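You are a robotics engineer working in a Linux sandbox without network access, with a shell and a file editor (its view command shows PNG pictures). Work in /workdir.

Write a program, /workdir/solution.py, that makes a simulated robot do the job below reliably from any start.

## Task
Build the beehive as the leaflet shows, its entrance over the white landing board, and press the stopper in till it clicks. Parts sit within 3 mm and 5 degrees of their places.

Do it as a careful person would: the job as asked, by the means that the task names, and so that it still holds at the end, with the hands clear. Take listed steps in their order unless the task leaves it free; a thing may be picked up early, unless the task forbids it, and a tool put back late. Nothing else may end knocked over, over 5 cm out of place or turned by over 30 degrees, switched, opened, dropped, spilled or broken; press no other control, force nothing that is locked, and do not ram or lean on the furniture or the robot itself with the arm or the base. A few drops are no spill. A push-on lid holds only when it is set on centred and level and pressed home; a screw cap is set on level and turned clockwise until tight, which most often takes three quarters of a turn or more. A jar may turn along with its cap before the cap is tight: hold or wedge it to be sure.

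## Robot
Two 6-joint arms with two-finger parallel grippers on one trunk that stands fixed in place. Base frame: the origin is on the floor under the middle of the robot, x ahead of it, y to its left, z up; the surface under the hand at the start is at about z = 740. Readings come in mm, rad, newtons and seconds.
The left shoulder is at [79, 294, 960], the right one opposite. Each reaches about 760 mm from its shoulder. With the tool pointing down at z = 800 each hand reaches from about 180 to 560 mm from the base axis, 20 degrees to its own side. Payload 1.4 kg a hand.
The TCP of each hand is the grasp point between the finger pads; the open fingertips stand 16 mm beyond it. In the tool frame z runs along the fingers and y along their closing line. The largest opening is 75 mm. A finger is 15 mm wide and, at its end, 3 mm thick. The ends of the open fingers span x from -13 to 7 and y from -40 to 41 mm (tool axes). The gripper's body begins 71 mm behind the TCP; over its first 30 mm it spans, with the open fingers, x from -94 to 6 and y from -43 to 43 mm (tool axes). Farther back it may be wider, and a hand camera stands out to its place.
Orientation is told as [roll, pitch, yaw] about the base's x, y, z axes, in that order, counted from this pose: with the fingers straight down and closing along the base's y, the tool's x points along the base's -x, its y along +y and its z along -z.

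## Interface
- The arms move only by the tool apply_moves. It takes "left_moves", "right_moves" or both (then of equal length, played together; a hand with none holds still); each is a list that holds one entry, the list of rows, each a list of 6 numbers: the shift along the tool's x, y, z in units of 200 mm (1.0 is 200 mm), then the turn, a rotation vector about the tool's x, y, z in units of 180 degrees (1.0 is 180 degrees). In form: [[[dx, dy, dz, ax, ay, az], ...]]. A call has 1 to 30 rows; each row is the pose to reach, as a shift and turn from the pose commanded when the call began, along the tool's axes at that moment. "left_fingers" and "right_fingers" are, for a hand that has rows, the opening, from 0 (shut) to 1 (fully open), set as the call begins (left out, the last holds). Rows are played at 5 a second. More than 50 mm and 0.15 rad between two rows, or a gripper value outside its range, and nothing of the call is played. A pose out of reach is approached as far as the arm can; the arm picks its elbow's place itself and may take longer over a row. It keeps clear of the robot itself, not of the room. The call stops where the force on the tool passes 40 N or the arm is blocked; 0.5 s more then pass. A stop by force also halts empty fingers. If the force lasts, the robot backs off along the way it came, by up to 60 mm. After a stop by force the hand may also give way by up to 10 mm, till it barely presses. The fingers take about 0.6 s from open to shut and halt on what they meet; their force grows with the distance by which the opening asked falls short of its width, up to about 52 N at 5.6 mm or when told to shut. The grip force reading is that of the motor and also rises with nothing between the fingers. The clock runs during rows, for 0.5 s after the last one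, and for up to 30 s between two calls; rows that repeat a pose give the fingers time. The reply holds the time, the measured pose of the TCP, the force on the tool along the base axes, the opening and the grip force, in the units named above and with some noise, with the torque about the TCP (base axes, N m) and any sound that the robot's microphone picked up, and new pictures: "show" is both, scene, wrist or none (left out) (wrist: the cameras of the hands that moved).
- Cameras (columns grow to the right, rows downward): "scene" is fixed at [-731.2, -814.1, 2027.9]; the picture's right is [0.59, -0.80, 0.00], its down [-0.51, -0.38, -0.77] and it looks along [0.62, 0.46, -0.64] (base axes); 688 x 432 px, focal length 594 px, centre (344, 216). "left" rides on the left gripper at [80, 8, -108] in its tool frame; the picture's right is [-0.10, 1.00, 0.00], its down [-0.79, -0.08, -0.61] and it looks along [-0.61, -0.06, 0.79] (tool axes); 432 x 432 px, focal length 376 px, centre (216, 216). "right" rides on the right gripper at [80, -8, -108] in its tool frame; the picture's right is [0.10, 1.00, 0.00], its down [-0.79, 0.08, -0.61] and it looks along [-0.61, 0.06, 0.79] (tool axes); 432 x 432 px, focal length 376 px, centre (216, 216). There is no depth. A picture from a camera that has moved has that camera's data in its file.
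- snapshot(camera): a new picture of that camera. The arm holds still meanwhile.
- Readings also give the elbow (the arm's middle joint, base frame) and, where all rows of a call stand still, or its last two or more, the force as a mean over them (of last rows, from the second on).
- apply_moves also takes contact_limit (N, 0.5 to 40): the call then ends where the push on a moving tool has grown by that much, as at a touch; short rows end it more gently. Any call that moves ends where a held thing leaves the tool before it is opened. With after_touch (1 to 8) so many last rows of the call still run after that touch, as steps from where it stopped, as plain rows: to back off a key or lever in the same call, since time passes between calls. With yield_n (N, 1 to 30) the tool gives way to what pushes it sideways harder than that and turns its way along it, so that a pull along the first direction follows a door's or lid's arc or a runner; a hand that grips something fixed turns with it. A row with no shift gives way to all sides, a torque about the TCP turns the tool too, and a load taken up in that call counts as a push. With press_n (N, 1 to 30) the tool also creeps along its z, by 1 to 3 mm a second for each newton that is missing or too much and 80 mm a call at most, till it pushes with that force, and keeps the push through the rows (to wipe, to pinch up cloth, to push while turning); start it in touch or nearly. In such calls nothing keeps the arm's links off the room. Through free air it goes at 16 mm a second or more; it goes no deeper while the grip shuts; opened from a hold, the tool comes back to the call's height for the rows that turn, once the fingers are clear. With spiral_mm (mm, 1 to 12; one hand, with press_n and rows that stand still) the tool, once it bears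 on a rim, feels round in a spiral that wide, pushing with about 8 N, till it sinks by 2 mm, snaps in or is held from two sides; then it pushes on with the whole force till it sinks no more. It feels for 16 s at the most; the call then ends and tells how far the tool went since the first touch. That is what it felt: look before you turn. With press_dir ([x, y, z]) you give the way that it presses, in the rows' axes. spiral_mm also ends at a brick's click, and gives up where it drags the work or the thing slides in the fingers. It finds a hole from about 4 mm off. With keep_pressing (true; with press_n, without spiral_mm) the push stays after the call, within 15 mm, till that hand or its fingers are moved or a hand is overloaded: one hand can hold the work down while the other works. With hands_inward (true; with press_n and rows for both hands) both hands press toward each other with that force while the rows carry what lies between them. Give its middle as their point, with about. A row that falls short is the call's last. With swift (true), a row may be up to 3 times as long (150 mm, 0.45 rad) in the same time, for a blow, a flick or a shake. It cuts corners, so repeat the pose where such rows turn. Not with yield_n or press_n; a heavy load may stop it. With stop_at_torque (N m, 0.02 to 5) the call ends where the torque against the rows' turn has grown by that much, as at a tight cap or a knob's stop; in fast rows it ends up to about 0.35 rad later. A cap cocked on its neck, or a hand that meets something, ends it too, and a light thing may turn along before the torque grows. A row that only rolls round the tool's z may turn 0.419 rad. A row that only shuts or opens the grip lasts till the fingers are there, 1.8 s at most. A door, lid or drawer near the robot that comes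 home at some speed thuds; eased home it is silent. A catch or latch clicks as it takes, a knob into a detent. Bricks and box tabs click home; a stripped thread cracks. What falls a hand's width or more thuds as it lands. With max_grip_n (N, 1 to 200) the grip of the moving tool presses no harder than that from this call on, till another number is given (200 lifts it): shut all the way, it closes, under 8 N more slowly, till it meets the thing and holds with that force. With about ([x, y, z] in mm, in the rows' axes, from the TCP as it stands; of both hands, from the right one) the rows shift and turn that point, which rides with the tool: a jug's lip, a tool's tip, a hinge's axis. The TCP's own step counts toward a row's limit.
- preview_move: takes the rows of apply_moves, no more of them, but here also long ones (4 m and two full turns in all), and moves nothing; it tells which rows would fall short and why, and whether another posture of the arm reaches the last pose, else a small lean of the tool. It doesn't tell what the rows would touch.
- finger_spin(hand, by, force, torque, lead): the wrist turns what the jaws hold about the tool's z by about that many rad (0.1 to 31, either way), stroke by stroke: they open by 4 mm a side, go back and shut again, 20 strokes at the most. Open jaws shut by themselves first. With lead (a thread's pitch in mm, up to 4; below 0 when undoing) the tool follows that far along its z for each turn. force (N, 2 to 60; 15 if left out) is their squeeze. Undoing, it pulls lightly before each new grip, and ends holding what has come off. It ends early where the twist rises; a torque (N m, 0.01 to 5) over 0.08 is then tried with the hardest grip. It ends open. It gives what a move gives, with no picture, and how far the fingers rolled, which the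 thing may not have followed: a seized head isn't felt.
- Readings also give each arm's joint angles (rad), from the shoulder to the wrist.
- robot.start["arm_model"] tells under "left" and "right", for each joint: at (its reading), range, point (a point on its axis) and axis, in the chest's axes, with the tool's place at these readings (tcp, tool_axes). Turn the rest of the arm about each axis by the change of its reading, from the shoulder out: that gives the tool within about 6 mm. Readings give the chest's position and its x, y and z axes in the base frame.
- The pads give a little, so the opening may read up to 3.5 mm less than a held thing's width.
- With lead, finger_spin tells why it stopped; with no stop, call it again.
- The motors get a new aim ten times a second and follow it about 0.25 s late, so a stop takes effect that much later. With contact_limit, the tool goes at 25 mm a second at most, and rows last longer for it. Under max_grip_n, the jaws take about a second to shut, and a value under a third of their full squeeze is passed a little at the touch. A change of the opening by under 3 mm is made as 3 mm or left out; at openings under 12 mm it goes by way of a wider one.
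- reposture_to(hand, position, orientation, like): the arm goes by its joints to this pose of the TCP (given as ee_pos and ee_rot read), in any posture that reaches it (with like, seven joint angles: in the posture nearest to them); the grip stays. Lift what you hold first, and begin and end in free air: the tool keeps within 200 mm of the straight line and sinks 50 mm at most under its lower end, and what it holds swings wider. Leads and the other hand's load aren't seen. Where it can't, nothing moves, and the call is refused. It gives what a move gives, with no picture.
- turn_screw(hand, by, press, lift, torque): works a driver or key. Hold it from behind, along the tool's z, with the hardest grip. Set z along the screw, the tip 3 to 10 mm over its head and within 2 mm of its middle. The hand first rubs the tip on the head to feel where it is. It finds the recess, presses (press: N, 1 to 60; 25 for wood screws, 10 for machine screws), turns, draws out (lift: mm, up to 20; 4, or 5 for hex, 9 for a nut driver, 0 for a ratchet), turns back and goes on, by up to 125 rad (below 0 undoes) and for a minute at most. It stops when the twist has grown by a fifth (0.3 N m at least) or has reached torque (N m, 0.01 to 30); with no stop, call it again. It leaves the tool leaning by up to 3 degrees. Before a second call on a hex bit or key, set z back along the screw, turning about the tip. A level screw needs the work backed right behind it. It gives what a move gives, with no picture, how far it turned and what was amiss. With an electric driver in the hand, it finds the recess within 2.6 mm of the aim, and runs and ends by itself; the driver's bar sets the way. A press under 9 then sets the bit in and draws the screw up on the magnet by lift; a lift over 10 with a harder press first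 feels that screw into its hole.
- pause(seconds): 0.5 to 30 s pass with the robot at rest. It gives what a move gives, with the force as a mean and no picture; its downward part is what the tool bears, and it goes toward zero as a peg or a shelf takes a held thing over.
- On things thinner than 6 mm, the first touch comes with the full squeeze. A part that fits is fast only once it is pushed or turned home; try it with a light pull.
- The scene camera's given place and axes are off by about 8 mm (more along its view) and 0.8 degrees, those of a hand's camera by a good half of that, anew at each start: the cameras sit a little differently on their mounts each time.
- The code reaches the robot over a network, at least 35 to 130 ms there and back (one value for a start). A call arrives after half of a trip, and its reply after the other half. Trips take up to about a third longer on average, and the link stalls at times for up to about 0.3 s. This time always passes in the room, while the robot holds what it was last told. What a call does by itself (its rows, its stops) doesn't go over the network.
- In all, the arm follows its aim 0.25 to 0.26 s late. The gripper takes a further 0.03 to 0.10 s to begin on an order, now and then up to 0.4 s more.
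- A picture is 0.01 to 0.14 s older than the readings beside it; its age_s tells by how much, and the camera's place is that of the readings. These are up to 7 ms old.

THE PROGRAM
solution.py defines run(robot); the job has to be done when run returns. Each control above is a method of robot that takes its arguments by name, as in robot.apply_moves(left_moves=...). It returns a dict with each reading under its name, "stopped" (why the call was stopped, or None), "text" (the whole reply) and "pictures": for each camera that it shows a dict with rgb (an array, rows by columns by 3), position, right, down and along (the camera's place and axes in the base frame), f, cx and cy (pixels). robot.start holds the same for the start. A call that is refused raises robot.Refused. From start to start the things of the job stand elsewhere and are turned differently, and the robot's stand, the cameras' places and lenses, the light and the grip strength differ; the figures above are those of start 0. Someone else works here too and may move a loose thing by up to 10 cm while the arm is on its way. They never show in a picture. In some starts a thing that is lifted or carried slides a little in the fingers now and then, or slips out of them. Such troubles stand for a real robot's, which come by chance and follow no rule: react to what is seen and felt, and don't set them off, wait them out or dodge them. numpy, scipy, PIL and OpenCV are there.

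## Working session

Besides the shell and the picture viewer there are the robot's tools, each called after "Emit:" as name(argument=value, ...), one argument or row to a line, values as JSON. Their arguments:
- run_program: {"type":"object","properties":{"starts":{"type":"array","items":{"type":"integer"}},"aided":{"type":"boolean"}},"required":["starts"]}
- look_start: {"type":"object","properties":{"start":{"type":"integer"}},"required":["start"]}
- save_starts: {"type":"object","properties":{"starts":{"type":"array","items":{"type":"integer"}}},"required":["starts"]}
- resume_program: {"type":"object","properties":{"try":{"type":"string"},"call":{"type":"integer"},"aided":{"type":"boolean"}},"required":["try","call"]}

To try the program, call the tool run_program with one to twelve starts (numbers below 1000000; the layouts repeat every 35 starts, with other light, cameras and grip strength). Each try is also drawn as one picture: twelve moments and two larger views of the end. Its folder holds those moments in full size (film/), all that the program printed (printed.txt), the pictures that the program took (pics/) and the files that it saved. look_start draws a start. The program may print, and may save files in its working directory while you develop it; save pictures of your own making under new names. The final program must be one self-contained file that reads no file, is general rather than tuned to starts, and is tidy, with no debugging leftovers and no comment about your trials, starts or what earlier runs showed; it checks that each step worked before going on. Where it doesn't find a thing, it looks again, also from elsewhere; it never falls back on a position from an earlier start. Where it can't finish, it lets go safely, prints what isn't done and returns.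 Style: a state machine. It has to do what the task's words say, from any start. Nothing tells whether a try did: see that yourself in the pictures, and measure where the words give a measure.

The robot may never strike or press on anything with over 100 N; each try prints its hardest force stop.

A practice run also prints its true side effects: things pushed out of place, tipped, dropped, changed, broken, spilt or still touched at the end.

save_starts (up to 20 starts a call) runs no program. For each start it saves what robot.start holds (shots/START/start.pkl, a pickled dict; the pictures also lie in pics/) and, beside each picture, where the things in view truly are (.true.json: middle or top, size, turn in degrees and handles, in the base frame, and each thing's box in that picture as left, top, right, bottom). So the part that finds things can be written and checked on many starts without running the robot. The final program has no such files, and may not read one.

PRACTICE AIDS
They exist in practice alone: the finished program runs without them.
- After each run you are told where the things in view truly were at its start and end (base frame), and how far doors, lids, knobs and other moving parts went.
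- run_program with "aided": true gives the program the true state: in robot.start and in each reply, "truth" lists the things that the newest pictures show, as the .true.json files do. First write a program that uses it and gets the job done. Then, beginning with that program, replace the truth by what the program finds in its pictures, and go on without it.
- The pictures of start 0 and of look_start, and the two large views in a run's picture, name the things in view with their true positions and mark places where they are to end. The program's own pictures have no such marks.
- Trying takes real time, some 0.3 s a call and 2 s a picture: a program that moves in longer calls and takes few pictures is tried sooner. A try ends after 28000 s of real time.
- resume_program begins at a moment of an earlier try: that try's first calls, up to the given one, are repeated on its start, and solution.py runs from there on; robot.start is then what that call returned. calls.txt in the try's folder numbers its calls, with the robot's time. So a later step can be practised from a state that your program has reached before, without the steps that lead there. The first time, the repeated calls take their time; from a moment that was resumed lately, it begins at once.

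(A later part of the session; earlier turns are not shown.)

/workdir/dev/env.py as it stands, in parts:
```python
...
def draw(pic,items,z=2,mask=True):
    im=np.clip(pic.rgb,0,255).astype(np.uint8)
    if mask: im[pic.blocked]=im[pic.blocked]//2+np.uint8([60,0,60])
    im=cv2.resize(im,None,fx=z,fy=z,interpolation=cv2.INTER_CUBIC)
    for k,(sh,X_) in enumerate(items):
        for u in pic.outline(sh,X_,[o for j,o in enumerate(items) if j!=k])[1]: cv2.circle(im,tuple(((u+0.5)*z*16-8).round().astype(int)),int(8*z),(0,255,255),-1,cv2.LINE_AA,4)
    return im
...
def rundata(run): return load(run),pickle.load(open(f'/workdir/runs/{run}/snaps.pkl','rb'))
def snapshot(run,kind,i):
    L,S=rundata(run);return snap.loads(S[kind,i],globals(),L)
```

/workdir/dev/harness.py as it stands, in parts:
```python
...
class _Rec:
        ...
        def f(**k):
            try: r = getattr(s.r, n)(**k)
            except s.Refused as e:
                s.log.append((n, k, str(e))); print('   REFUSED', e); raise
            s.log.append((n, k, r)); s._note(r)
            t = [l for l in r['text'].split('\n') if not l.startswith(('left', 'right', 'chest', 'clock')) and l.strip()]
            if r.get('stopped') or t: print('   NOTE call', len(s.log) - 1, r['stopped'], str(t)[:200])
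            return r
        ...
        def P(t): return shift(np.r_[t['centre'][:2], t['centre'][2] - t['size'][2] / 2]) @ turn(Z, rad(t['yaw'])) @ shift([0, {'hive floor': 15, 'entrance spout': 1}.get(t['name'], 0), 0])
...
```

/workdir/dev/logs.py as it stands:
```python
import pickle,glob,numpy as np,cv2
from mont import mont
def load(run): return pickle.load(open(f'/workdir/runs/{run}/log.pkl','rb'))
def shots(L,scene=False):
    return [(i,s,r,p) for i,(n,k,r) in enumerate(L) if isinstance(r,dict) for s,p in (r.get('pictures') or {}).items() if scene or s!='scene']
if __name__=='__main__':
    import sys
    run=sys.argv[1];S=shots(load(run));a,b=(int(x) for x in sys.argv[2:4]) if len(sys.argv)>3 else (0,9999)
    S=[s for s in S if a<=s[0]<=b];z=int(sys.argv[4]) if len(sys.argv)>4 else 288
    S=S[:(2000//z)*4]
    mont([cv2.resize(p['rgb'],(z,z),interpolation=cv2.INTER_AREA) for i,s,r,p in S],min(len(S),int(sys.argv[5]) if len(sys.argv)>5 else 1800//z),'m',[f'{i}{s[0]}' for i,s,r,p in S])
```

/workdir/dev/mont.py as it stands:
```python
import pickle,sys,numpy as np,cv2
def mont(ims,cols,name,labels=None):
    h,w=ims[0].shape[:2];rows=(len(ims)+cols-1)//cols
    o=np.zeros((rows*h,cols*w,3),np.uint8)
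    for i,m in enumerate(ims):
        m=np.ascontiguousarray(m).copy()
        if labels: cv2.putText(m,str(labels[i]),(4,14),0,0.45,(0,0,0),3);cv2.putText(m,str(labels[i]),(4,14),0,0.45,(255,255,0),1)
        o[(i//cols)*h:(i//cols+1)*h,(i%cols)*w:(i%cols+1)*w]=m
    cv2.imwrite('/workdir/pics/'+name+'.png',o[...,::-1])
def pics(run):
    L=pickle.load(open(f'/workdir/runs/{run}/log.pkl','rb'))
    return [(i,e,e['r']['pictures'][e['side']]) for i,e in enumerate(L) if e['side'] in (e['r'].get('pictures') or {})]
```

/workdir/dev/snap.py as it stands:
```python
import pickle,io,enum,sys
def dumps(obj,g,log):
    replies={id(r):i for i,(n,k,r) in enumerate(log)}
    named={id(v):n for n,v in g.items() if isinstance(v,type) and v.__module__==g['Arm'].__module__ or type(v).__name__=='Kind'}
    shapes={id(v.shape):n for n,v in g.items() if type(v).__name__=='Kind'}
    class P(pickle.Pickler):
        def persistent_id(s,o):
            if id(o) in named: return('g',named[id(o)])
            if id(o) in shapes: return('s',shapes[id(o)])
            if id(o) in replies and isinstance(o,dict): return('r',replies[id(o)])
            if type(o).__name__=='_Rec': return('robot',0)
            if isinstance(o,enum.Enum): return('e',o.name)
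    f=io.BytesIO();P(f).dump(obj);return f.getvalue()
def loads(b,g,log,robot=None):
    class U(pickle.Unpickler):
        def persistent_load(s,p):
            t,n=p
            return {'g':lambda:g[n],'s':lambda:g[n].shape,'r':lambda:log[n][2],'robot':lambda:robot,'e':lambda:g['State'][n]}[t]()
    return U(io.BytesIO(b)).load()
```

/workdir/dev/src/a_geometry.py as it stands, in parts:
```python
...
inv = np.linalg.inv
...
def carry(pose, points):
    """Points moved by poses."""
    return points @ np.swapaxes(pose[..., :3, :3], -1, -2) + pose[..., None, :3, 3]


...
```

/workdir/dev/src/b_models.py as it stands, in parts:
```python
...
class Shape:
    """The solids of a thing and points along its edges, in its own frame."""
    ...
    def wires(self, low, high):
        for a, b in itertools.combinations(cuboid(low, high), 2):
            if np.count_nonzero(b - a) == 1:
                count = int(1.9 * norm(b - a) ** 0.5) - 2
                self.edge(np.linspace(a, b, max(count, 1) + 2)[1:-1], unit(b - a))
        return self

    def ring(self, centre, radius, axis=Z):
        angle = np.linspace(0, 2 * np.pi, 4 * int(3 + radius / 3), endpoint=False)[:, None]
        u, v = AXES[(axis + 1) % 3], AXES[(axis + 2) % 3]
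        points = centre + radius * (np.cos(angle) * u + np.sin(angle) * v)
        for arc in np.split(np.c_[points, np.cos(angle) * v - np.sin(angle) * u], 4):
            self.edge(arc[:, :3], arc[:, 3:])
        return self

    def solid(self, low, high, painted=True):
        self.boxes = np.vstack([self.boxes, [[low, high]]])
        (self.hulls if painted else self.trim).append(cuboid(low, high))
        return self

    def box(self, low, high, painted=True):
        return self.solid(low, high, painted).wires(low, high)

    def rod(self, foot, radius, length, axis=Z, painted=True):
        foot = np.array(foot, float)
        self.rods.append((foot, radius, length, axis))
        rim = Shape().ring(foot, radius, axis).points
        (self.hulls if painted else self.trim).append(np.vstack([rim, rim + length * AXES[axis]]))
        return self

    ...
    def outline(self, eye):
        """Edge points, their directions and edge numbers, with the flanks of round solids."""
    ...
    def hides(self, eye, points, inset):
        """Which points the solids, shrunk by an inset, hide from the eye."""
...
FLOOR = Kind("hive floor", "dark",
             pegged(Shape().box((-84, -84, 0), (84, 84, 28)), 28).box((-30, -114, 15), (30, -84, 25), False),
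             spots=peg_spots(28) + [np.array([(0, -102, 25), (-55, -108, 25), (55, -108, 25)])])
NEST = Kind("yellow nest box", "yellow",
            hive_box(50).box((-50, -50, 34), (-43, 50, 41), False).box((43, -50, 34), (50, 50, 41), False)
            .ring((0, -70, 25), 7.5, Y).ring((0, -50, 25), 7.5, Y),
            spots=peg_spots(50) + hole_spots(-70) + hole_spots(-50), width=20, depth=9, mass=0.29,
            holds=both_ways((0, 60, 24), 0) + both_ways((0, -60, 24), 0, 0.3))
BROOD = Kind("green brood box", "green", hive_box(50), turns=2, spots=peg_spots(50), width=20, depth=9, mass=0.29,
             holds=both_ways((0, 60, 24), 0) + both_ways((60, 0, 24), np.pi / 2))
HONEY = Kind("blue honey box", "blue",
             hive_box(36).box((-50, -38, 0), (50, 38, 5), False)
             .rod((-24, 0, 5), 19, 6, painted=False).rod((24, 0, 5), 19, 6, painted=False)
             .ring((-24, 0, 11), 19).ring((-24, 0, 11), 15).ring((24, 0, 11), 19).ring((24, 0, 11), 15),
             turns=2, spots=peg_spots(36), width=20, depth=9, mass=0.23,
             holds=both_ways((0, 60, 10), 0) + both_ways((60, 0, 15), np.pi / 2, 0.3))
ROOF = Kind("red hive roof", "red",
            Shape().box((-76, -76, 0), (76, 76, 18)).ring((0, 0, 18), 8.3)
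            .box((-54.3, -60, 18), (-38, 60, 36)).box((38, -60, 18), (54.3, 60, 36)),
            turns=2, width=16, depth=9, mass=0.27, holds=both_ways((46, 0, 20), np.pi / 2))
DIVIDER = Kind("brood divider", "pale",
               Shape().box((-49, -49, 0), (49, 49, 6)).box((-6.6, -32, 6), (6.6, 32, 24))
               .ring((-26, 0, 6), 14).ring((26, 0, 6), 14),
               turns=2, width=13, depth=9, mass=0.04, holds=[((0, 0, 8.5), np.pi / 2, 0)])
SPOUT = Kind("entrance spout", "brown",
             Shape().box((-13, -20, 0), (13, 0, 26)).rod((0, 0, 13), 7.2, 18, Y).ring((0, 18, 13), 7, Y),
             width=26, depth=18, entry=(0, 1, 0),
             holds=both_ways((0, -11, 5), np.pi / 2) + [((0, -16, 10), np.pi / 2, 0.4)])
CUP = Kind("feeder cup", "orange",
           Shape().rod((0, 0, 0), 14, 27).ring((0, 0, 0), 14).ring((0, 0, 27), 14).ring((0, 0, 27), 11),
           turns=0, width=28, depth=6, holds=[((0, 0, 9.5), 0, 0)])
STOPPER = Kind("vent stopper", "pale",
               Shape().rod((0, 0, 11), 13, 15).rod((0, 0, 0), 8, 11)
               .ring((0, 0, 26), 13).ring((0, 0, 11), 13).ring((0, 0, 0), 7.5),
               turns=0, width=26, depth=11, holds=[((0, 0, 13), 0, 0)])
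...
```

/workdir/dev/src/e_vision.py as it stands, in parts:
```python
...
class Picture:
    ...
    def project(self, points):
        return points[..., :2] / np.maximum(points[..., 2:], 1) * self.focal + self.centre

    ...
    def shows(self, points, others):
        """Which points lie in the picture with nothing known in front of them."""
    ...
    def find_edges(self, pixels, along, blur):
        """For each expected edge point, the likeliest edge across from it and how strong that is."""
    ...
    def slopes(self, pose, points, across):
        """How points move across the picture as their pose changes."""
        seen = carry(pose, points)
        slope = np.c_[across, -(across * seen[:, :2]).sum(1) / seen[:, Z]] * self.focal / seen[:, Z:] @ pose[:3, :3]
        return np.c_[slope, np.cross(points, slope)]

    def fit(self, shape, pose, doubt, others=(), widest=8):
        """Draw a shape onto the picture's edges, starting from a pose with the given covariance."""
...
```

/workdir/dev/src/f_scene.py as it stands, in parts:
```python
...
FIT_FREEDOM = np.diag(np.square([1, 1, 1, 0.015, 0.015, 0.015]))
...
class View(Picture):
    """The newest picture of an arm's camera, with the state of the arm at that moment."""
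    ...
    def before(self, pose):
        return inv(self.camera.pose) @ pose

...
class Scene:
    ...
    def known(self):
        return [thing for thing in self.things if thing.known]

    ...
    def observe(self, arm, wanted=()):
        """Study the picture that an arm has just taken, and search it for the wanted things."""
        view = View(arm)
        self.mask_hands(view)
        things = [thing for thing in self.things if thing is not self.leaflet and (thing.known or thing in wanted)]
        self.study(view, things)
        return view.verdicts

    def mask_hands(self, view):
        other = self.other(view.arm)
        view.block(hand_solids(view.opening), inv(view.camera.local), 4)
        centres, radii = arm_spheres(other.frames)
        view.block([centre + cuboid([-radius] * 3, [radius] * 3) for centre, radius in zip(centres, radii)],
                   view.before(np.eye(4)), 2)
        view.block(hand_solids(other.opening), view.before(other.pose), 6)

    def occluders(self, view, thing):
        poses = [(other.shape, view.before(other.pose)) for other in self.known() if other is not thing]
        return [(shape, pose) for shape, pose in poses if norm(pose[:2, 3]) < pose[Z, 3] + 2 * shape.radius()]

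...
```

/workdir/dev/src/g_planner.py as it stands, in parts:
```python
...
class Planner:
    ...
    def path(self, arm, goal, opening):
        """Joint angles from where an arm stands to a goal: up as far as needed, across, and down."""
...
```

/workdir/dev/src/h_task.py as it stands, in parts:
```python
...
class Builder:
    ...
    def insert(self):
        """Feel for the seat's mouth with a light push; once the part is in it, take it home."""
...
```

```bash
cd /workdir; cat > dev/show.sh <<'E'
#!/bin/sh
# compact log: state lines folded onto the following detail lines
awk '/^[A-Z]+ #/{ if($1=="APPROACH"){printf "\n== %s\n",$0} else if($1=="FIND"||$1=="EXAMINE"||$1=="FINISH"||$1=="PRESS") printf "%s %s\n",$1,$2; else tag=$2; next} {gsub(/  +/," "); gsub(/\[ /,"["); gsub(/ \]/,"]"); printf "%s%s\n",tag,$0; tag=""}' /workdir/runs/$1/out.txt
E
chmod +x dev/show.sh; dev/show.sh 015_start30 | grep -v '^$' | grep -v 'off grip\|seen True' | cut -c1-170; dev/show.sh 015_start13 | tail -32 | grep -v 'Not done'
```

```text
#14 plan left cost 3.5 tilt -8 hold 1 to seat
== APPROACH #14 t=24 yellow nest box
 in hand True 19.8 [-1. 1.3 0.1 -0.5 -0. 0.2] [0.4 0.3 0.5 0.4 0.3 0.3]
#23 align True None [-1. 0.5 12.7 0. -0.1 -0.2] +- [0.9 0.9 1.4] | true [1.3 2.4 13.] yaw 0 tilt 1
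#25 mouth [-2.7 -3.9 0.8 -0.7 0.8 0.] [-4.4, 1.1, -2.2] | true [-0.4 0.1 1.] yaw 1 tilt 0
 home [-1.6 -2.8 -0.6 -0.6 0.4 0.1] | true [-0.4 0.1 0.] yaw 1 tilt 0
#30 check [-0.3 -0.4 -0.1 0.4 0.7 -0.1] | true [-0.4 0.1 0.] yaw 1 tilt 0
#30 plan right cost 7.9 tilt 0 hold 1 to [230. -225.]
== APPROACH #30 t=71 entrance spout
 in hand True 25.6 [-0.7 0.2 -0.4 0.4 -0.3 0.2] [0.2 0.4 0.6 0.7 1. 0.7]
#40 align True None [-0.5 -0.3 5.5 0. -0.2 0.1] +- [2.1 1.9 0.7] 
#46 plan left cost 4.8 tilt 28 hold 2 to seat
== APPROACH #46 t=109 entrance spout
 in hand True 25.2 [-1.4 0.3 -0.3 -0.8 0.5 0.4] [0.3 0.8 0.4 0.5 1. 0.8]
#55 align None True [-2. -22.7 -0.5 -0.2 0.2 0.2] +- [0.3 0.7 0.4] | true [-2.8 -24.3 -2.] yaw 0 tilt 1
#57 mouth [-0.7 -14.5 2.1 0.2 0.1 0.1] [-0.5, 0.3, -0.2] | true [-0.4 -16.1 0.] yaw 1 tilt 1
 home [0.8 2. 1.6 0.6 0.4 -0.] | true [-0.2 0.3 0.] yaw 0 tilt 1
#62 check [0.8 2.2 1.6 0.5 0.5 -0.2] | true [0.2 -0.8 -2.] yaw 0 tilt 3
#62 plan left cost 3.4 tilt 0 hold 0 to seat
== APPROACH #62 t=150 brood divider
 in hand True 13.0 [0.7 1. -0.1 0.4 -0.4 0.] [0.1 0.2 0.3 0.3 0.3 0.2]
#70 align True True [0.3 0.6 13.3 0.1 0.1 0.] +- [0.2 0.2 0.3] | true [0.8 1.1 13.] yaw 1 tilt 0
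#72 mouth [-0.7 -0.6 1.4 0. -0.2 -0.] [2.5, -1.9, 0.3] | true [0. 0. 1.] yaw 1 tilt 0
 home [-0.9 -0.9 0.7 -0.2 0.1 -0.] | true [-1. -0.2 1.] yaw 0 tilt 0
#77 check [-0.9 0.2 1.6 -0.1 -0. -0.] | true [0. 0. 1.] yaw 0 tilt 0
#77 plan left cost 3.1 tilt 7 hold 3 to seat
== APPROACH #77 t=182 green brood box
 in hand True 19.8 [-0.5 0.1 1.1 0.2 -0.8 0.1] [0.2 0.4 0.5 0.3 0.2 0.1]
#85 align True True [-1.2 -0.7 13.4 -0.3 -0.1 -0.2] +- [0.2 0.4 0.5] | true [-1. -0.2 15.] yaw 1 tilt 1
#87 mouth [-0.6 -0.2 1.9 0.2 0.1 -0.1] [1.1, -0.9, -1.5] | true [0. 0. 3.] yaw 1 tilt 1
 home [-1.1 -0.6 -0.7 -0. 0.3 -0.1] | true [0. 0. 1.] yaw 0 tilt 1
#92 check [-0.5 0.2 0.2 -0.2 -0. -0.] | true [0. 0. 0.] yaw 0 tilt 0
#92 plan left cost 3.3 tilt 7 hold 1 to seat
== APPROACH #92 t=214 blue honey box
 in hand True 19.8 [0. 1.2 0.7 -1. -0.4 0.] [0.2 0.1 0.3 0.2 0.2 0.1]
#100 align True None [0.2 -1.6 8.7 -0.4 1.2 -0.2] +- [0.5 0.4 0.6] | true [0. 0. 8.] yaw -1 tilt 1
 align True None [0.6 -0.1 12.8 0. -0. 0.1] +- [0.5 0.3 0.6] | true [0.8 1.1 12.] yaw 0 tilt 1
#103 mouth [-1. -0.3 1.8 0.3 0.2 0.] [-1.9, 1.1, -2.0] | true [-1. -0.2 1.] yaw 0 tilt 1
 home [-0.6 -1.6 0.6 -0.3 0.3 0.2] | true [-1. -0.1 1.] yaw 0 tilt 1
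#108 check [-0.2 -1. 0.2 -0.9 0.3 -0.2] | true [0. 0. 0.] yaw 0 tilt 0
#108 plan left cost 5.0 tilt 35 hold 0 to seat
== APPROACH #108 t=252 feeder cup
 in hand True 26.6 [-0.3 -0.2 -0.3 0.1 -0.9 -0.3] [0.3 0.6 0.3 0.6 0.6 6.9]
#116 align True True [0.4 -0.2 9. 0. 0.6 -0.] +- [0.2 0.4 0.2] | true [-0.1 1. 9.5] yaw 73 tilt 2
#118 mouth [-1.8 0. 0.6 0.2 0.2 -0.] [-1.9, 1.3, 1.0] | true [0.2 0.7 1.5] yaw 73 tilt 1
 home [-0. -1.2 0.8 -0.4 -0. -0.] | true [-0.4 -0.1 1.5] yaw 73 tilt 1
#123 check [-0.4 -0.8 0.4 -0.7 -0.5 -0.] | true [-0.4 -0.1 0.5] yaw 73 tilt 0
#123 plan left cost 3.3 tilt 14 hold 0 to seat
== APPROACH #123 t=286 feeder cup
 in hand True 26.6 [-1.1 -0.7 0.9 0.2 -0.6 -0.] [0.5 0.4 0.5 0.6 0.6 2.7]
#131 align True True [-0.7 -1.3 8.3 0.2 0.3 -0.] +- [0.4 0.3 0.3] | true [-1.9 -0. 9.5] yaw 35 tilt 3
#133 mouth [0.5 -0.9 -0.3 0.1 0.1 -0.] [2.0, -1.5, 1.4] | true [-0.6 0.5 1.5] yaw 36 tilt 3
 home [1.2 -1.1 -0.1 0.1 -0. 0.] | true [-0.6 0.5 1.5] yaw 36 tilt 3
#138 check [0.5 -0.3 -0.2 -0.5 -1.2 -0.] | true [-0.6 0.5 0.5] yaw 36 tilt 0
#138 plan left cost 3.7 tilt 21 hold 1 to seat
== APPROACH #138 t=319 red hive roof
 in hand True 17.6 [0.2 0.2 0.1 0.4 0. 0.3] [0.1 0.4 0.3 0.2 0.2 0.1]
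#145 tight path -5.5
#146 align True None [-0.5 -0.5 14.3 -0.2 0.3 -0.1] +- [0.8 0.9 0.7] | true [0.2 -1. 14.] yaw 1 tilt 0
#148 mouth [-0.9 1.9 0.5 0.7 0. -0.] [3.3, -0.5, -0.4] | true [0. 0. 1.] yaw 0 tilt 1
 home [-0.8 1.3 -0.7 0.3 0.2 -0.] | true [0. 0. 0.] yaw 0 tilt 0
#153 check [-0.8 1.5 -0.2 -0. -0. 0.6] | true [0. 0. 0.] yaw 0 tilt 0
#153 plan left cost 5.0 tilt 35 hold 0 to seat
== APPROACH #153 t=351 vent stopper
 in hand True 24.5 [-1. -0.3 -0.2 -0.3 -0.1 0.2] [0.4 0.7 0.3 0.6 0.7 5.3]
#161 align True True [0.9 -1.7 14.8 -0.2 0.2 0.] +- [0.3 0.6 0.3] | true [-0.2 1.4 16.] yaw 71 tilt 0
#163 mouth [-0. -0.3 9.6 -0.1 -0.1 -0.] [1.5, -0.3, 3.2] | true [-1.8 2.6 11.] yaw 70 tilt 0
#164 align True True [1.6 -0.2 16.9 -0.2 -0.3 -0.] +- [0.3 0.5 0.3] | true [-0.4 2.8 18.] yaw 71 tilt 0
#166 mouth [-1.5 -0.3 9.3 -0. 0. 0.] [1.1, -0.5, 6.0] | true [-3.2 2.4 11.] yaw 70 tilt 0
#167 align True True [-1.1 -0. 15. -0.1 0. 0.] +- [0.3 0.5 0.2] | true [-3.2 2.4 16.] yaw 70 tilt 0
#169 mouth [-1.9 -0.3 9.5 -0. 0.1 0.] [0.2, 0.5, 3.6] | true [-3.2 2.4 11.] yaw 71 tilt 1
#170 align True True [-0.1 0.9 14.9 0.2 -0.1 0.] +- [0.2 0.4 0.2] | true [-2. 4. 16.] yaw 71 tilt 0
#172 mouth [-1.2 -0.2 9.3 -0.1 -0.1 -0.] [-1.9, 0.6, 4.1] | true [-2.6 3.2 11.] yaw 70 tilt 0
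#173 align True True [1.4 0.1 16.2 -0.1 -0.1 -0.] +- [0.2 0.4 0.2] | true [-0.4 2.8 17.] yaw 71 tilt 1
#175 mouth [-1.2 0.1 9.1 -0.2 -0.1 -0.] [-5.5, 3.3, 2.2] | true [-1.8 2.6 11.] yaw 71 tilt 1
#176 align True True [0.6 -0.5 15.1 -0.2 0.1 0.] +- [0.2 0.4 0.2] | true [-0.4 2.8 16.] yaw 71 tilt 1
#178 mouth [-0.7 -0.1 9.6 -0. -0.1 -0.] [-0.6, -0.2, 4.0] | true [-1.2 3.4 11.] yaw 70 tilt 1
#179 align True True [0.1 0.7 15.5 -0.1 -0.1 -0.] +- [0.2 0.4 0.2] | true [-2. 4. 16.] yaw 71 tilt 1
#181 mouth [-1.7 -0.4 9.4 0. 0.4 -0.] [-0.5, -0.3, 4.8] | true [-3.2 2.4 11.] yaw 70 tilt 1
#182 align True True [-0.6 -0.4 15.4 -0.3 -0. -0.] +- [0.2 0.4 0.2] | true [-2.6 3.2 17.] yaw 70 tilt 1
#184 mouth [-1.6 1.4 9. 0.4 0.3 -0.] [5.9, -2.7, 6.4] | true [-3.4 3.8 11.] yaw 70 tilt 1
#188 check [-1.6 1.4 9. 0.3 0.2 -0.] | true [1.8 -2.6 7.] yaw 68 tilt 32
PRESS #188
 press 4 [-13.9 -1.3 -11.4] [-0.9, 0.3, 1.0] [] | true [2.4 -1.8 6.] yaw 68 tilt 32
 REFUSED row 1 steps farther than a row can; nothing moved
Traceback (most recent call last):
 File "solution.py", line 1717, in run
 else: Builder(REC).run()
 ~~~~~~~~~~~~~~~~^^
 File "solution.py", line 1380, in run
 state = getattr(self, state.value)()
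 File "solution.py", line 1651, in press
 arm.sway([arm.joints] * 6, [1.0] * 6, np.array([0, 0, -force]))
 ~~~~~~~~^^^^^^^^^^^^^^^^^^^^^^^^^^^^^^^^^^^^^^^^^^^^^^^^^^^^^^^
 File "solution.py", line 655, in sway
 return self.play(motors + self.lead(motors) + rocking, **options)
 ~~~~~~~~~^^^^^^^^^^^^^^^^^^^^^^^^^^^^^^^^^^^^^^^^^^^^^^^^^
 File "solution.py", line 619, in play
 self.read(self.robot.apply_moves(show="wrist" if show and not len(poses) else "none", **options))
 ~~~~~~~~~~~~~~~~~~~~~~^^^^^^^^^^^^^^^^^^^^^^^^^^^^^^^^^^^^^^^^^^^^^^^^^^^^^^^^^^^^^^^^
 File "solution.py", line 1687, in f
 try: r = getattr(s.r, n)(**k)
 ~~~~~~~~~~~~~~~^^^^^
Refused: row 1 steps farther than a row can; nothing moved
real 766 cpu 20 sim 444.6 calls 195 pics 91
#22 NOTE call 23 stopped in row 5 (left hand): the held thing left the tool; the commanded pose is now the measured one ['stopped in row 5 (left hand): the held thing left the tool; the commanded pose is now the measured one']
FIND #24
EXAMINE #29
#30 plan left cost 3.5 tilt 0 hold 2 to seat

== APPROACH #30 t=67 yellow nest box
 seen True [0.1 -0.1 0.1 0. -0. 0.]
 seen True [0.2 -0. 0.2 0. -0. 0.]
#35 off grip [0.3 -0.9 0.2 0.3 -0.1 -0.3]
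 in hand True 19.8 [-1. -0. 0.3 -0.5 -0.3 -0.5] [0.4 0.5 0.5 0.5 0.3 0.4]
#38 align True True [0.4 -2.6 13.5 -0.1 -0.2 -0.4] +- [0.4 0.4 0.5] | true [1.4 -3. 11.] yaw -1 tilt 1
 align True True [-0.7 0.8 12. -0.1 0.1 -0.1] +- [0.3 0.3 0.4] | true [0.5 -0. 10.] yaw -1 tilt 1
#41 mouth [-0.6 1.5 2.4 0.4 0.1 -0.1] [1.6, -0.7, -1.8] | true [0.5 -0. 1.] yaw 0 tilt 0
 home [0.1 1.1 0.3 0.5 -0.3 -0.1] | true [0.5 -0. 0.] yaw 0 tilt 0
#46 check [0.3 1.6 1.1 0.8 -0.6 -0.2] | true [0.5 -0. 0.] yaw 0 tilt 0
#46 plan right cost 5.0 tilt 28 hold 2 to seat

== APPROACH #46 t=102 entrance spout
 seen True [-2.6 -1. -0.1 -0. 0. 0.]
 seen True [-2.7 -1.8 -0.1 -0. 0. 0.]
#52 off grip [0.3 -5.9 -0.6 0.3 0.3 -0.4]
 in hand False 25.1 [0.3 -0.1 -0. 0. -0. -0.] [1.6 1.1 1.1 1.2 1.4 1.5]
FINISH #55
real 177 cpu 15 sim 129.4 calls 59 pics 39
```

```bash
cd /workdir/dev; cat > t_look.py <<'E'
"""t_look.py RUN call... [-z zoom] [-c x,y,size] [-d]: replay looks and draw"""
from env import *
import env,argparse
p=argparse.ArgumentParser();p.add_argument('run');p.add_argument('calls',type=int,nargs='+');p.add_argument('-z',type=float,default=1.4);p.add_argument('-c',default='0,0,432');p.add_argument('-d',action='store_true');p.add_argument('-n',type=int,default=3);p.add_argument('-r',action='store_true')
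A=p.parse_args();x,y,w=map(int,A.c.split(','));ims=[];labs=[];env.DEBUG=2*A.d
for i in A.calls:
    i=max(j for k,j in rundata(A.run)[1] if k=='look' and j<=i)
    b,arm,a=snapshot(A.run,'look',i);v=View(arm);ver=b.scene.observe(arm,*a);b.scene.mask_hands(v)
    print(i,{t.kind.name.split()[-2 if 'box' in t.kind.name else -1]:s for t,s in ver.items() if s is not None})
    im=draw(v,[] if A.r else [(t.shape,v.before(t.pose)) for t in b.scene.known()],z=A.z,mask=not A.r);z=A.z
    ims.append(im[int(y*z):int(y*z)+int(w*z),int(x*z):int(x*z)+int(w*z)]);labs.append(str(i))
mont(ims,min(A.n,len(ims)),'m',labs)
E
python3 t_look.py 015_start30 156 160 163 188 -z 2.5 -c 110,0,260 -n 2 -d | grep -v 'track.*\(floor\|yellow\|green\)'; ./show.sh 015_start5 | tail -42 | head -12;  ./show.sh 015_start15 | grep -A8 'APPROACH.*stopper' | head -12
```

```text
view left [ 308. -260.  792.]
   track stopper holder blur 1.6 share 0.52 q 0.89 n 58 6
   track vent stopper blur 1.6 share 1.00 q 0.83 n 61 5
156 {'holder': True, 'stopper': True}
view left [ 307. -259.  802.]
   track stopper holder blur 1.7 share 0.59 q 0.88 n 56 4
   track vent stopper blur 4.1 share 0.59 q 0.89 n 36 1
160 {'holder': True, 'stopper': True}
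view left [452. 157. 955.]
   track red hive roof blur 1.8 share 0.48 q 0.64 n 129 5
   track honey jar blur 0.7 share 0.69 q 0.66 n 89 3
   track honey jar blur 0.4 share 1.00 q 0.64 n 127 3
   track vent stopper blur 1.8 share 0.56 q 0.88 n 36 0
163 {'roof': True, 'jar': True, 'stopper': True}
view left [ 449.  158. 1004.]
   track red hive roof blur 1.8 share 0.48 q 0.57 n 136 3
   track honey jar blur 0.6 share 1.00 q 0.65 n 127 2
   track honey jar blur 0.4 share 1.00 q 0.69 n 127 3
   track vent stopper blur 3.6 share 1.00 q 0.48 n 53 7
188 {'roof': True, 'jar': True}
#215 mouth [-0.1 -2.1 9.2 -0.2 0.1 0.] [-5.1, -3.9, 2.2] | true [-2.2 -2.1 11.] yaw -82 tilt 1
#216 align True True [0.7 1.5 14.3 0.2 0. -0.] +- [0.5 0.2 0.2] | true [-2.8 1.5 15.] yaw -82 tilt 1
#218 mouth [-0.7 0. 8.7 -0.2 0. 0.] [-1.6, -2.3, 3.1] | true [-2.9 -1.4 11.] yaw -82 tilt 1
#219 align True True [0.4 0.1 15.6 0.1 -0.2 0.] +- [0.5 0.2 0.2] | true [-2.8 0. 16.] yaw -82 tilt 1
#221 mouth [-1.2 -0.6 9.1 -0.4 0.2 0.] [-1.6, -1.4, 1.5] | true [-3.6 -2.1 11.] yaw -82 tilt 2
#222 align True True [0.5 0.4 16.9 -0. -0.2 -0.] +- [0.4 0.2 0.2] | true [-2.8 0. 18.] yaw -81 tilt 1
#224 mouth [-1.3 -1.8 9.4 -0.4 0.2 0.] [-0.6, -0.4, 3.4] | true [-3.6 -2.1 11.] yaw -82 tilt 2
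#225 align True True [0.1 0.3 14.2 -0.1 0.1 0.] +- [0.4 0.2 0.2] | true [-2.8 0. 15.] yaw -81 tilt 2
#227 mouth [0.3 -2.2 9.4 -0.3 -0.2 -0.] [5.4, 5.2, 6.4] | true [-2.1 -0.7 11.] yaw -81 tilt 1
#228 align True True [-0.5 0.5 13.5 -0.1 0.3 0.] +- [0.4 0.2 0.2] | true [-2.8 0. 14.] yaw -81 tilt 2
#230 mouth [-0.7 -1.4 8.4 -0.6 0.2 0.] [-4.5, -4.0, 2.4] | true [-2.9 -1.4 11.] yaw -81 tilt 2
#231 align True True [-0.4 -0.7 14.9 0.2 0.1 -0.] +- [0.4 0.2 0.2] | true [-3.5 -0.6 16.] yaw -81 tilt 2
== APPROACH #251 t=570 vent stopper
 seen True [-7.2 -1. -0. -0. 0. -0.]
 seen True [-7.6 -2.7 -0. -0. -0. 0.1]
#257 off grip [0.5 -2.8 0.9 0.3 0.1 0.2]
 in hand True 24.5 [-1.6 -2.6 1.1 0.1 0.5 0.7] [0.8 0.3 0.4 0.8 0.6 3.6]
#260 align True True [3. -0.5 23.2 -0.2 -1.3 -0.] +- [0.6 0.2 0.3] | true [0. 0. 23.] yaw -48 tilt 1
 align True True [-1.6 0.6 10.7 0.1 0.4 -0.] +- [0.6 0.2 0.3] | true [-4.2 1.6 11.] yaw -48 tilt 1
#263 mouth [-4.8 -1.9 8.3 -0.4 0.7 0.] [2.4, 0.3, 4.0] | true [-6.5 -3.3 11.] yaw -48 tilt 1
#264 align True True [0.4 0.7 13.2 -0.3 -0.9 -0.] +- [1.1 0.3 0.5] | true [-3.5 0.8 14.] yaw -47 tilt 1
```

View /workdir/pics/m.png

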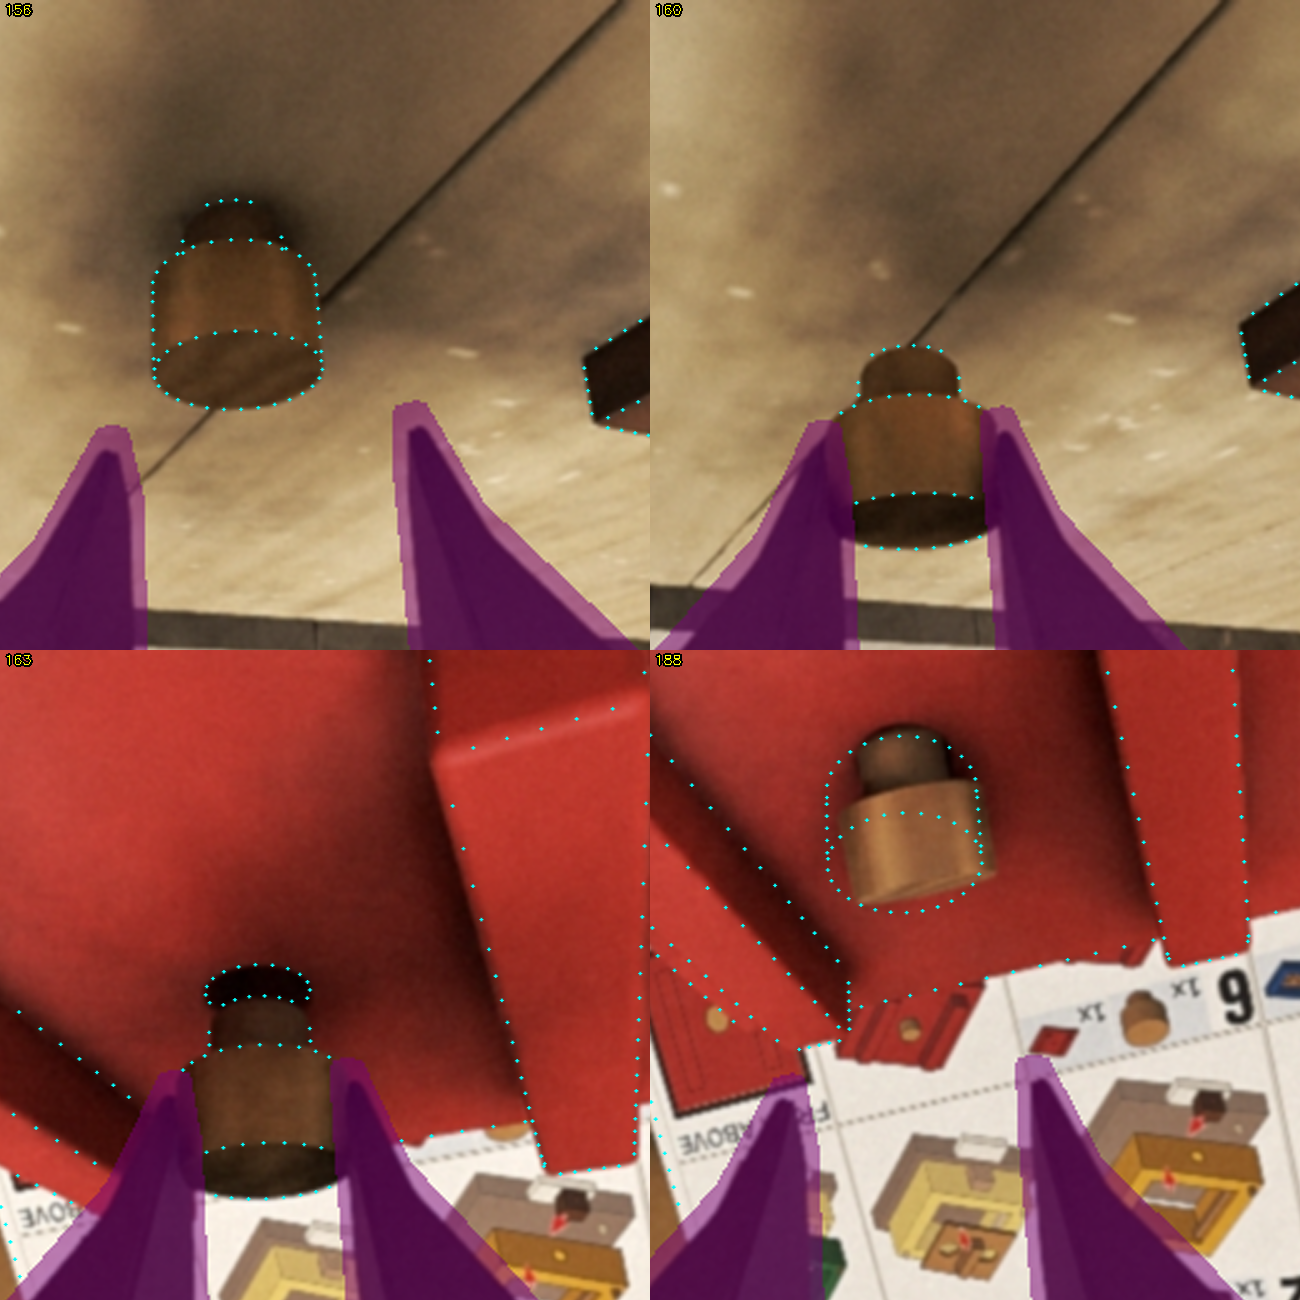

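```bash
cd /workdir/dev; cat > t_dims.py <<'E'
from env import *
import env
def pegs(s,h,p):
    for c in(-p['pc'],p['pc']): s.rod((c,c,h),p['pr'],8,painted=False)
    return s
def hbox(p):
    d,h=p['d'],p['h'];o=70-d;i=p['i']+d
    s=Shape().wires((-o,-o,d),(o,o,h-d)).wires((-i,-i,d),(i,i,h-d))
    for near,far in((-o,-i),(i,o)): s.solid((near,-o,d),(far,o,h-d)).solid((-o,near,d),(o,far,h-d))
    return pegs(s,h,p)
B=dict(d=.3,pc=60,pr=4,i=50)
M={
'green':(BROOD,dict(B,h=50),'i',hbox),
'yellow':(NEST,dict(B,h=50,lx=43,l0=34,l1=41,ly=50,hz=25,hr=7.5),'i',lambda p:hbox(p).box((-50.3,-p['ly'],p['l0']),(-p['lx'],p['ly'],p['l1']),False).box((p['lx'],-p['ly'],p['l0']),(50.3,p['ly'],p['l1']),False).ring((0,-70,p['hz']),p['hr'],Y).ring((0,-50,p['hz']),p['hr'],Y)),
'blue':(HONEY,dict(B,h=36,ty=38,tz=5,cx=24,ro=19,ri=15,rz=11),'i',lambda p:hbox(p).box((-50.3,-p['ty'],.3),(50.3,p['ty'],p['tz']),False).rod((-p['cx'],0,p['tz']),p['ro'],p['rz']-p['tz'],painted=False).rod((p['cx'],0,p['tz']),p['ro'],p['rz']-p['tz'],painted=False).ring((-p['cx'],0,p['rz']),p['ro']).ring((-p['cx'],0,p['rz']),p['ri']).ring((p['cx'],0,p['rz']),p['ro']).ring((p['cx'],0,p['rz']),p['ri'])),
'floor':(FLOOR,dict(o=83.7,h=28,z0=0.3,pc=60,pr=4,bx=30,by=114,b0=15,b1=25),'o h',lambda p:pegs(Shape().box((-p['o'],-p['o'],p['z0']),(p['o'],p['o'],p['h']-.3)),p['h'],p).box((-p['bx'],-p['by'],p['b0']),(p['bx'],-p['o'],p['b1']),False)),
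'roof':(ROOF,dict(o=75.7,z0=.3,h=17.7,r=8.3,rz=18,a=37.3,b=54.7,l=60,t=35.7),'o h',lambda p:Shape().box((-p['o'],-p['o'],p['z0']),(p['o'],p['o'],p['h'])).ring((0,0,p['rz']),p['r']).box((-p['b'],-p['l'],p['h']),(-p['a'],p['l'],p['t'])).box((p['a'],-p['l'],p['h']),(p['b'],p['l'],p['t']))),
'divider':(DIVIDER,dict(o=48.7,z0=.3,h=6,a=6.6,l=32,t=23.7,cx=26,r=14),'o t',lambda p:Shape().box((-p['o'],-p['o'],p['z0']),(p['o'],p['o'],p['h'])).box((-p['a'],-p['l'],p['h']),(p['a'],p['l'],p['t'])).ring((-p['cx'],0,p['h']),p['r']).ring((p['cx'],0,p['h']),p['r'])),
'spout':(SPOUT,dict(o=12.7,b=20,t=25.7,r=7.2,l=18,r2=7,hr=4),'o',lambda p:Shape().box((-p['o'],-p['b'],.3),(p['o'],0,p['t'])).rod((0,0,13),p['r'],p['l'],Y).ring((0,p['l'],13),p['r2'],Y).ring((0,-p['b'],13),p['hr'],Y)),
'cup':(CUP,dict(r=14,h=27,r0=14,r1=14,ri=11),'r',lambda p:Shape().rod((0,0,0),p['r'],p['h']).ring((0,0,0),p['r0']).ring((0,0,p['h']),p['r1']).ring((0,0,p['h']),p['ri'])),
'stopper':(STOPPER,dict(r=13,z0=0,m=11,rs=8,r0=7.5,r1=13),'r',lambda p:Shape().rod((0,0,p['m']),p['r'],26-p['m']).rod((0,0,p['z0']),p['rs'],p['m']-p['z0']).ring((0,0,26),p['r1']).ring((0,0,p['m']),p['r1']).ring((0,0,p['z0']),p['r0']))}
def gather(runs):
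    out=[]
    for run in runs:
        for k,i in rundata(run)[1]:
            if k!='look': continue
            b,arm,a=snapshot(run,'look',i);v=View(arm);ver=b.scene.observe(arm,*a);b.scene.mask_hands(v)
            its=[(t.kind.name,v.before(t.pose),b.scene.occluders(v,t)) for t,s in ver.items() if s]
            v.arm=v.camera=v.tint=None;out.append((v,its))
    return out
if __name__=='__main__':
  data=gather(sys.argv[1].split(','))
  for name in sys.argv[2:] or M:
    kind,p,fixed,make=M[name];keys=[k for k in p if k not in fixed.split()]
    for it in range(3):
        sh=make(p);ds=[make(dict(p,**{k:p[k]+1e-4})) for k in keys];H=np.zeros((len(keys),)*2);g=np.zeros(len(keys));n=0;Q=[]
        for v,its in data:
            for kn,pose,others in its:
                if kn!=kind.name or pose[2,3]>300: continue
                s=v.fit(sh,pose,4*FIT_FREEDOM,others,3);pose=s.pose
                if s.quality<.55 or s.count<30: continue
                eye=inv(pose)[:3,3];P,T,E=sh.outline(eye);keep=~sh.hides(eye,P,.25);keep[keep]=v.shows(carry(pose,P[keep]),others)
                pts,px,al,ed=v.outline(sh,pose,others);f,ac,st=v.find_edges(px,al,2);miss=((f-px)*ac).sum(1)
                try: J=np.array([((v.project(carry(pose,d.outline(eye)[0][keep]))-px)*ac).sum(1)/1e-4 for d in ds]).T
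                except Exception: continue
                w=st/(1+(miss/1.5)**2)**2;w/=.25+(.04+(.25*v.focal/carry(pose,pts)[:,2])**2)*np.bincount(ed,w)[ed]
                A=np.c_[J,v.slopes(pose,pts,ac)];HH=A.T@(w[:,None]*A);gg=A.T@(w*miss);m=len(keys);K=inv(HH[m:,m:]+inv(25*FIT_FREEDOM))
                H+=HH[:m,:m]-HH[:m,m:]@K@HH[m:,:m];g+=gg[:m]-HH[:m,m:]@K@gg[m:];n+=1;Q.append(s.quality)
        C=inv(H+np.eye(len(keys))*1.);st=C@g
        for k,x in zip(keys,st): p[k]+=x
    print(name,n,'q%.2f'%np.mean(Q),' '.join('%s=%.2f(%.2f)'%(k,p[k],s) for k,s in zip(keys,np.sqrt(np.diag(C)))),flush=True)
E
export OMP_NUM_THREADS=1; (python3 t_dims.py 015_start30,015_start13,015_start5 > /tmp/a.txt & python3 t_dims.py 015_start15 >/tmp/b.txt; wait); cat /tmp/a.txt; echo; cat /tmp/b.txt
```

```text
green 32 q0.94 d=0.20(0.03) pc=60.13(0.08) pr=3.94(0.04) h=49.36(0.15)
yellow 62 q0.89 d=0.12(0.02) pc=60.16(0.04) pr=3.89(0.03) h=49.30(0.09) lx=43.20(0.04) l0=33.90(0.11) l1=40.98(0.09) ly=49.81(0.05) hz=24.01(0.14) hr=7.44(0.07)
blue 31 q0.78 d=0.19(0.02) pc=60.14(0.05) pr=3.99(0.04) h=35.43(0.12) ty=37.96(0.05) tz=5.07(0.11) cx=24.07(0.02) ro=18.82(0.02) ri=14.84(0.02) rz=11.64(0.10)
floor 20 q0.88 z0=0.24(0.18) pc=59.96(0.28) pr=3.88(0.13) bx=30.11(0.06) by=114.24(0.16) b0=15.94(0.22) b1=25.79(0.16)
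roof 59 q0.75 z0=0.41(0.15) r=8.26(0.03) rz=17.60(0.06) a=37.42(0.04) b=54.80(0.05) l=59.41(0.06) t=35.32(0.04)
divider 48 q0.88 z0=0.33(0.11) h=5.98(0.06) a=6.76(0.02) l=31.38(0.04) cx=26.00(0.03) r=13.91(0.02)
spout 18 q0.82 b=19.25(0.18) t=25.08(0.12) r=6.90(0.08) l=17.57(0.15) r2=6.73(0.08) hr=4.02(0.05)
cup 48 q0.89 h=26.36(0.13) r0=13.89(0.08) r1=14.09(0.05) ri=11.04(0.04)
stopper 20 q0.92 z0=0.23(1.00) m=11.21(0.10) rs=7.59(0.06) r0=6.77(1.00) r1=12.88(0.07)

green 7 q0.96 d=0.17(0.09) pc=60.23(0.17) pr=3.95(0.09) h=49.07(0.33)
yellow 18 q0.90 d=0.12(0.04) pc=60.17(0.07) pr=3.91(0.05) h=49.48(0.18) lx=43.10(0.07) l0=34.06(0.22) l1=41.06(0.17) ly=50.14(0.08) hz=24.31(0.31) hr=7.51(0.17)
blue 16 q0.79 d=0.14(0.03) pc=60.08(0.05) pr=4.00(0.04) h=35.20(0.13) ty=37.86(0.07) tz=5.11(0.13) cx=24.00(0.04) ro=18.78(0.03) ri=14.83(0.04) rz=11.52(0.11)
floor 8 q0.89 z0=0.20(0.25) pc=60.08(1.00) pr=4.11(0.21) bx=29.97(0.09) by=114.15(0.26) b0=15.99(0.30) b1=25.72(0.22)
roof 23 q0.80 z0=0.03(0.21) r=8.31(0.05) rz=17.47(0.08) a=37.71(0.06) b=54.79(0.06) l=59.57(0.05) t=35.19(0.06)
divider 12 q0.94 z0=0.70(0.32) h=6.09(0.11) a=6.74(0.04) l=31.34(0.08) cx=26.05(0.05) r=13.91(0.04)
spout 7 q0.87 b=18.61(0.39) t=25.52(0.18) r=6.83(0.40) l=17.02(0.59) r2=6.77(0.23) hr=4.07(0.06)
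cup 16 q0.89 h=26.47(0.19) r0=13.96(0.11) r1=14.06(0.11) ri=11.10(0.08)
stopper 8 q0.95 z0=0.13(1.00) m=11.17(0.16) rs=7.66(0.10) r0=6.82(1.00) r1=12.89(0.12)
```

```bash
cd /workdir/dev; python3 t_look.py 015_start13 48 50 54 55 -z 1.1 -n 4 -d | grep -v '     try'; python3 - <<'E'
import sys;sys.path.insert(0,'/workdir/dev')
from logs import *
L=load('015_start13')
for i in (22,23,24,25,26,27,28,29,30): print(i,L[i][2]['left_ee_pos'],[(t['name'][:6],t['centre'],t['yaw'],t['tilt']) for t in L[i][2]['truth'] if t['name'][:4] in('yell',)])
E
```

```text
view right [ 506. -399.  824.]
   track hive floor blur 2.3 share 0.23 q 0.53 n 52 4
   votes hive floor [ 17.18 -13.25   5.76 -13.66]
   track red hive roof blur 0.8 share 0.51 q 0.74 n 111 325
   track stopper holder blur 2.4 share 0.53 q 0.91 n 41 38
   track entrance spout blur 2.5 share 1.00 q 0.88 n 71 22
   track feeder cup blur 1.7 share 1.00 q 0.91 n 83 11
   track vent stopper blur 1.4 share 0.56 q 0.91 n 35 1
48 {'floor': True, 'roof': True, 'holder': True, 'spout': True, 'cup': True, 'stopper': True}
view right [ 500. -396.  789.]
   track hive floor blur 0.8 share 0.11 q 0.60 n 23 1
   votes hive floor [ 17.18 -13.25   5.76 -13.66]
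   track red hive roof blur 0.8 share 0.35 q 0.81 n 85 2
   track stopper holder blur 0.9 share 0.47 q 0.85 n 48 1
   track entrance spout blur 0.6 share 1.00 q 0.91 n 67 2
   track feeder cup blur 3.4 share 0.38 q 0.92 n 31 5
   track feeder cup blur 1.4 share 1.00 q 0.88 n 83 1
   track vent stopper blur 1.0 share 0.26 q 0.91 n 15 1
50 {'floor': True, 'roof': True, 'holder': True, 'spout': True, 'cup': True, 'stopper': True}
view right [ 506. -400.  804.]
   track hive floor blur 0.9 share 0.20 q 0.56 n 41 1
   votes hive floor [ 17.18 -13.25   5.76 -13.66]
   track yellow nest box blur 0.4 share 0.25 q 0.89 n 72 198
   track red hive roof blur 0.5 share 0.43 q 0.70 n 105 5
   track stopper holder blur 0.8 share 0.38 q 0.77 n 40 2
   track entrance spout blur 3.6 share 0.82 q 0.37 n 51 3
   track feeder cup blur 3.0 share 0.17 q 0.99 n 12 5
54 {'floor': True, 'nest': True, 'roof': True, 'holder': True, 'spout': False, 'cup': True}
view right [401. -41. 835.]
   track hive floor blur 9.5 share 0.64 q 0.00 n 0 
   track yellow nest box blur 5.0 share 0.29 q 0.89 n 88 3
   track green brood box blur 0.9 share 0.36 q 0.86 n 94 139
   votes green brood box [ 8.59 -5.43  8.59 -5.43]
   track blue honey box blur 0.8 share 0.06 q 0.92 n 19 37
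   track entrance spout blur 3.6 share 0.80 q 0.32 n 52 2
55 {'floor': False, 'nest': True, 'brood': True, 'spout': False}
22 [396.3, 294.6, 821.8] [('yellow', [337.0, 293.0, 805.0], -88.0, 1)]
23 [393.7, 273.9, 865.9] [('yellow', [371.0, 277.0, 770.0], -81.0, 0)]
24 [394.7, 127.6, 867.0] [('yellow', [371.0, 277.0, 770.0], -81.0, 0)]
25 [362.9, 74.9, 926.7] [('yellow', [371.0, 277.0, 770.0], -81.0, 0)]
26 [303.4, 281.0, 951.1] [('yellow', [371.0, 277.0, 770.0], -81.0, 0)]
27 [247.8, 495.7, 989.1] [('yellow', [371.0, 277.0, 770.0], -81.0, 0)]
28 [354.1, 497.5, 1010.8] [('yellow', [371.0, 277.0, 770.0], -81.0, 0)]
29 [373.7, 289.8, 1006.1] [('yellow', [371.0, 277.0, 770.0], -81.0, 0)]
30 [299.7, 304.2, 869.1] [('yellow', [371.0, 277.0, 770.0], -81.0, 0)]
```

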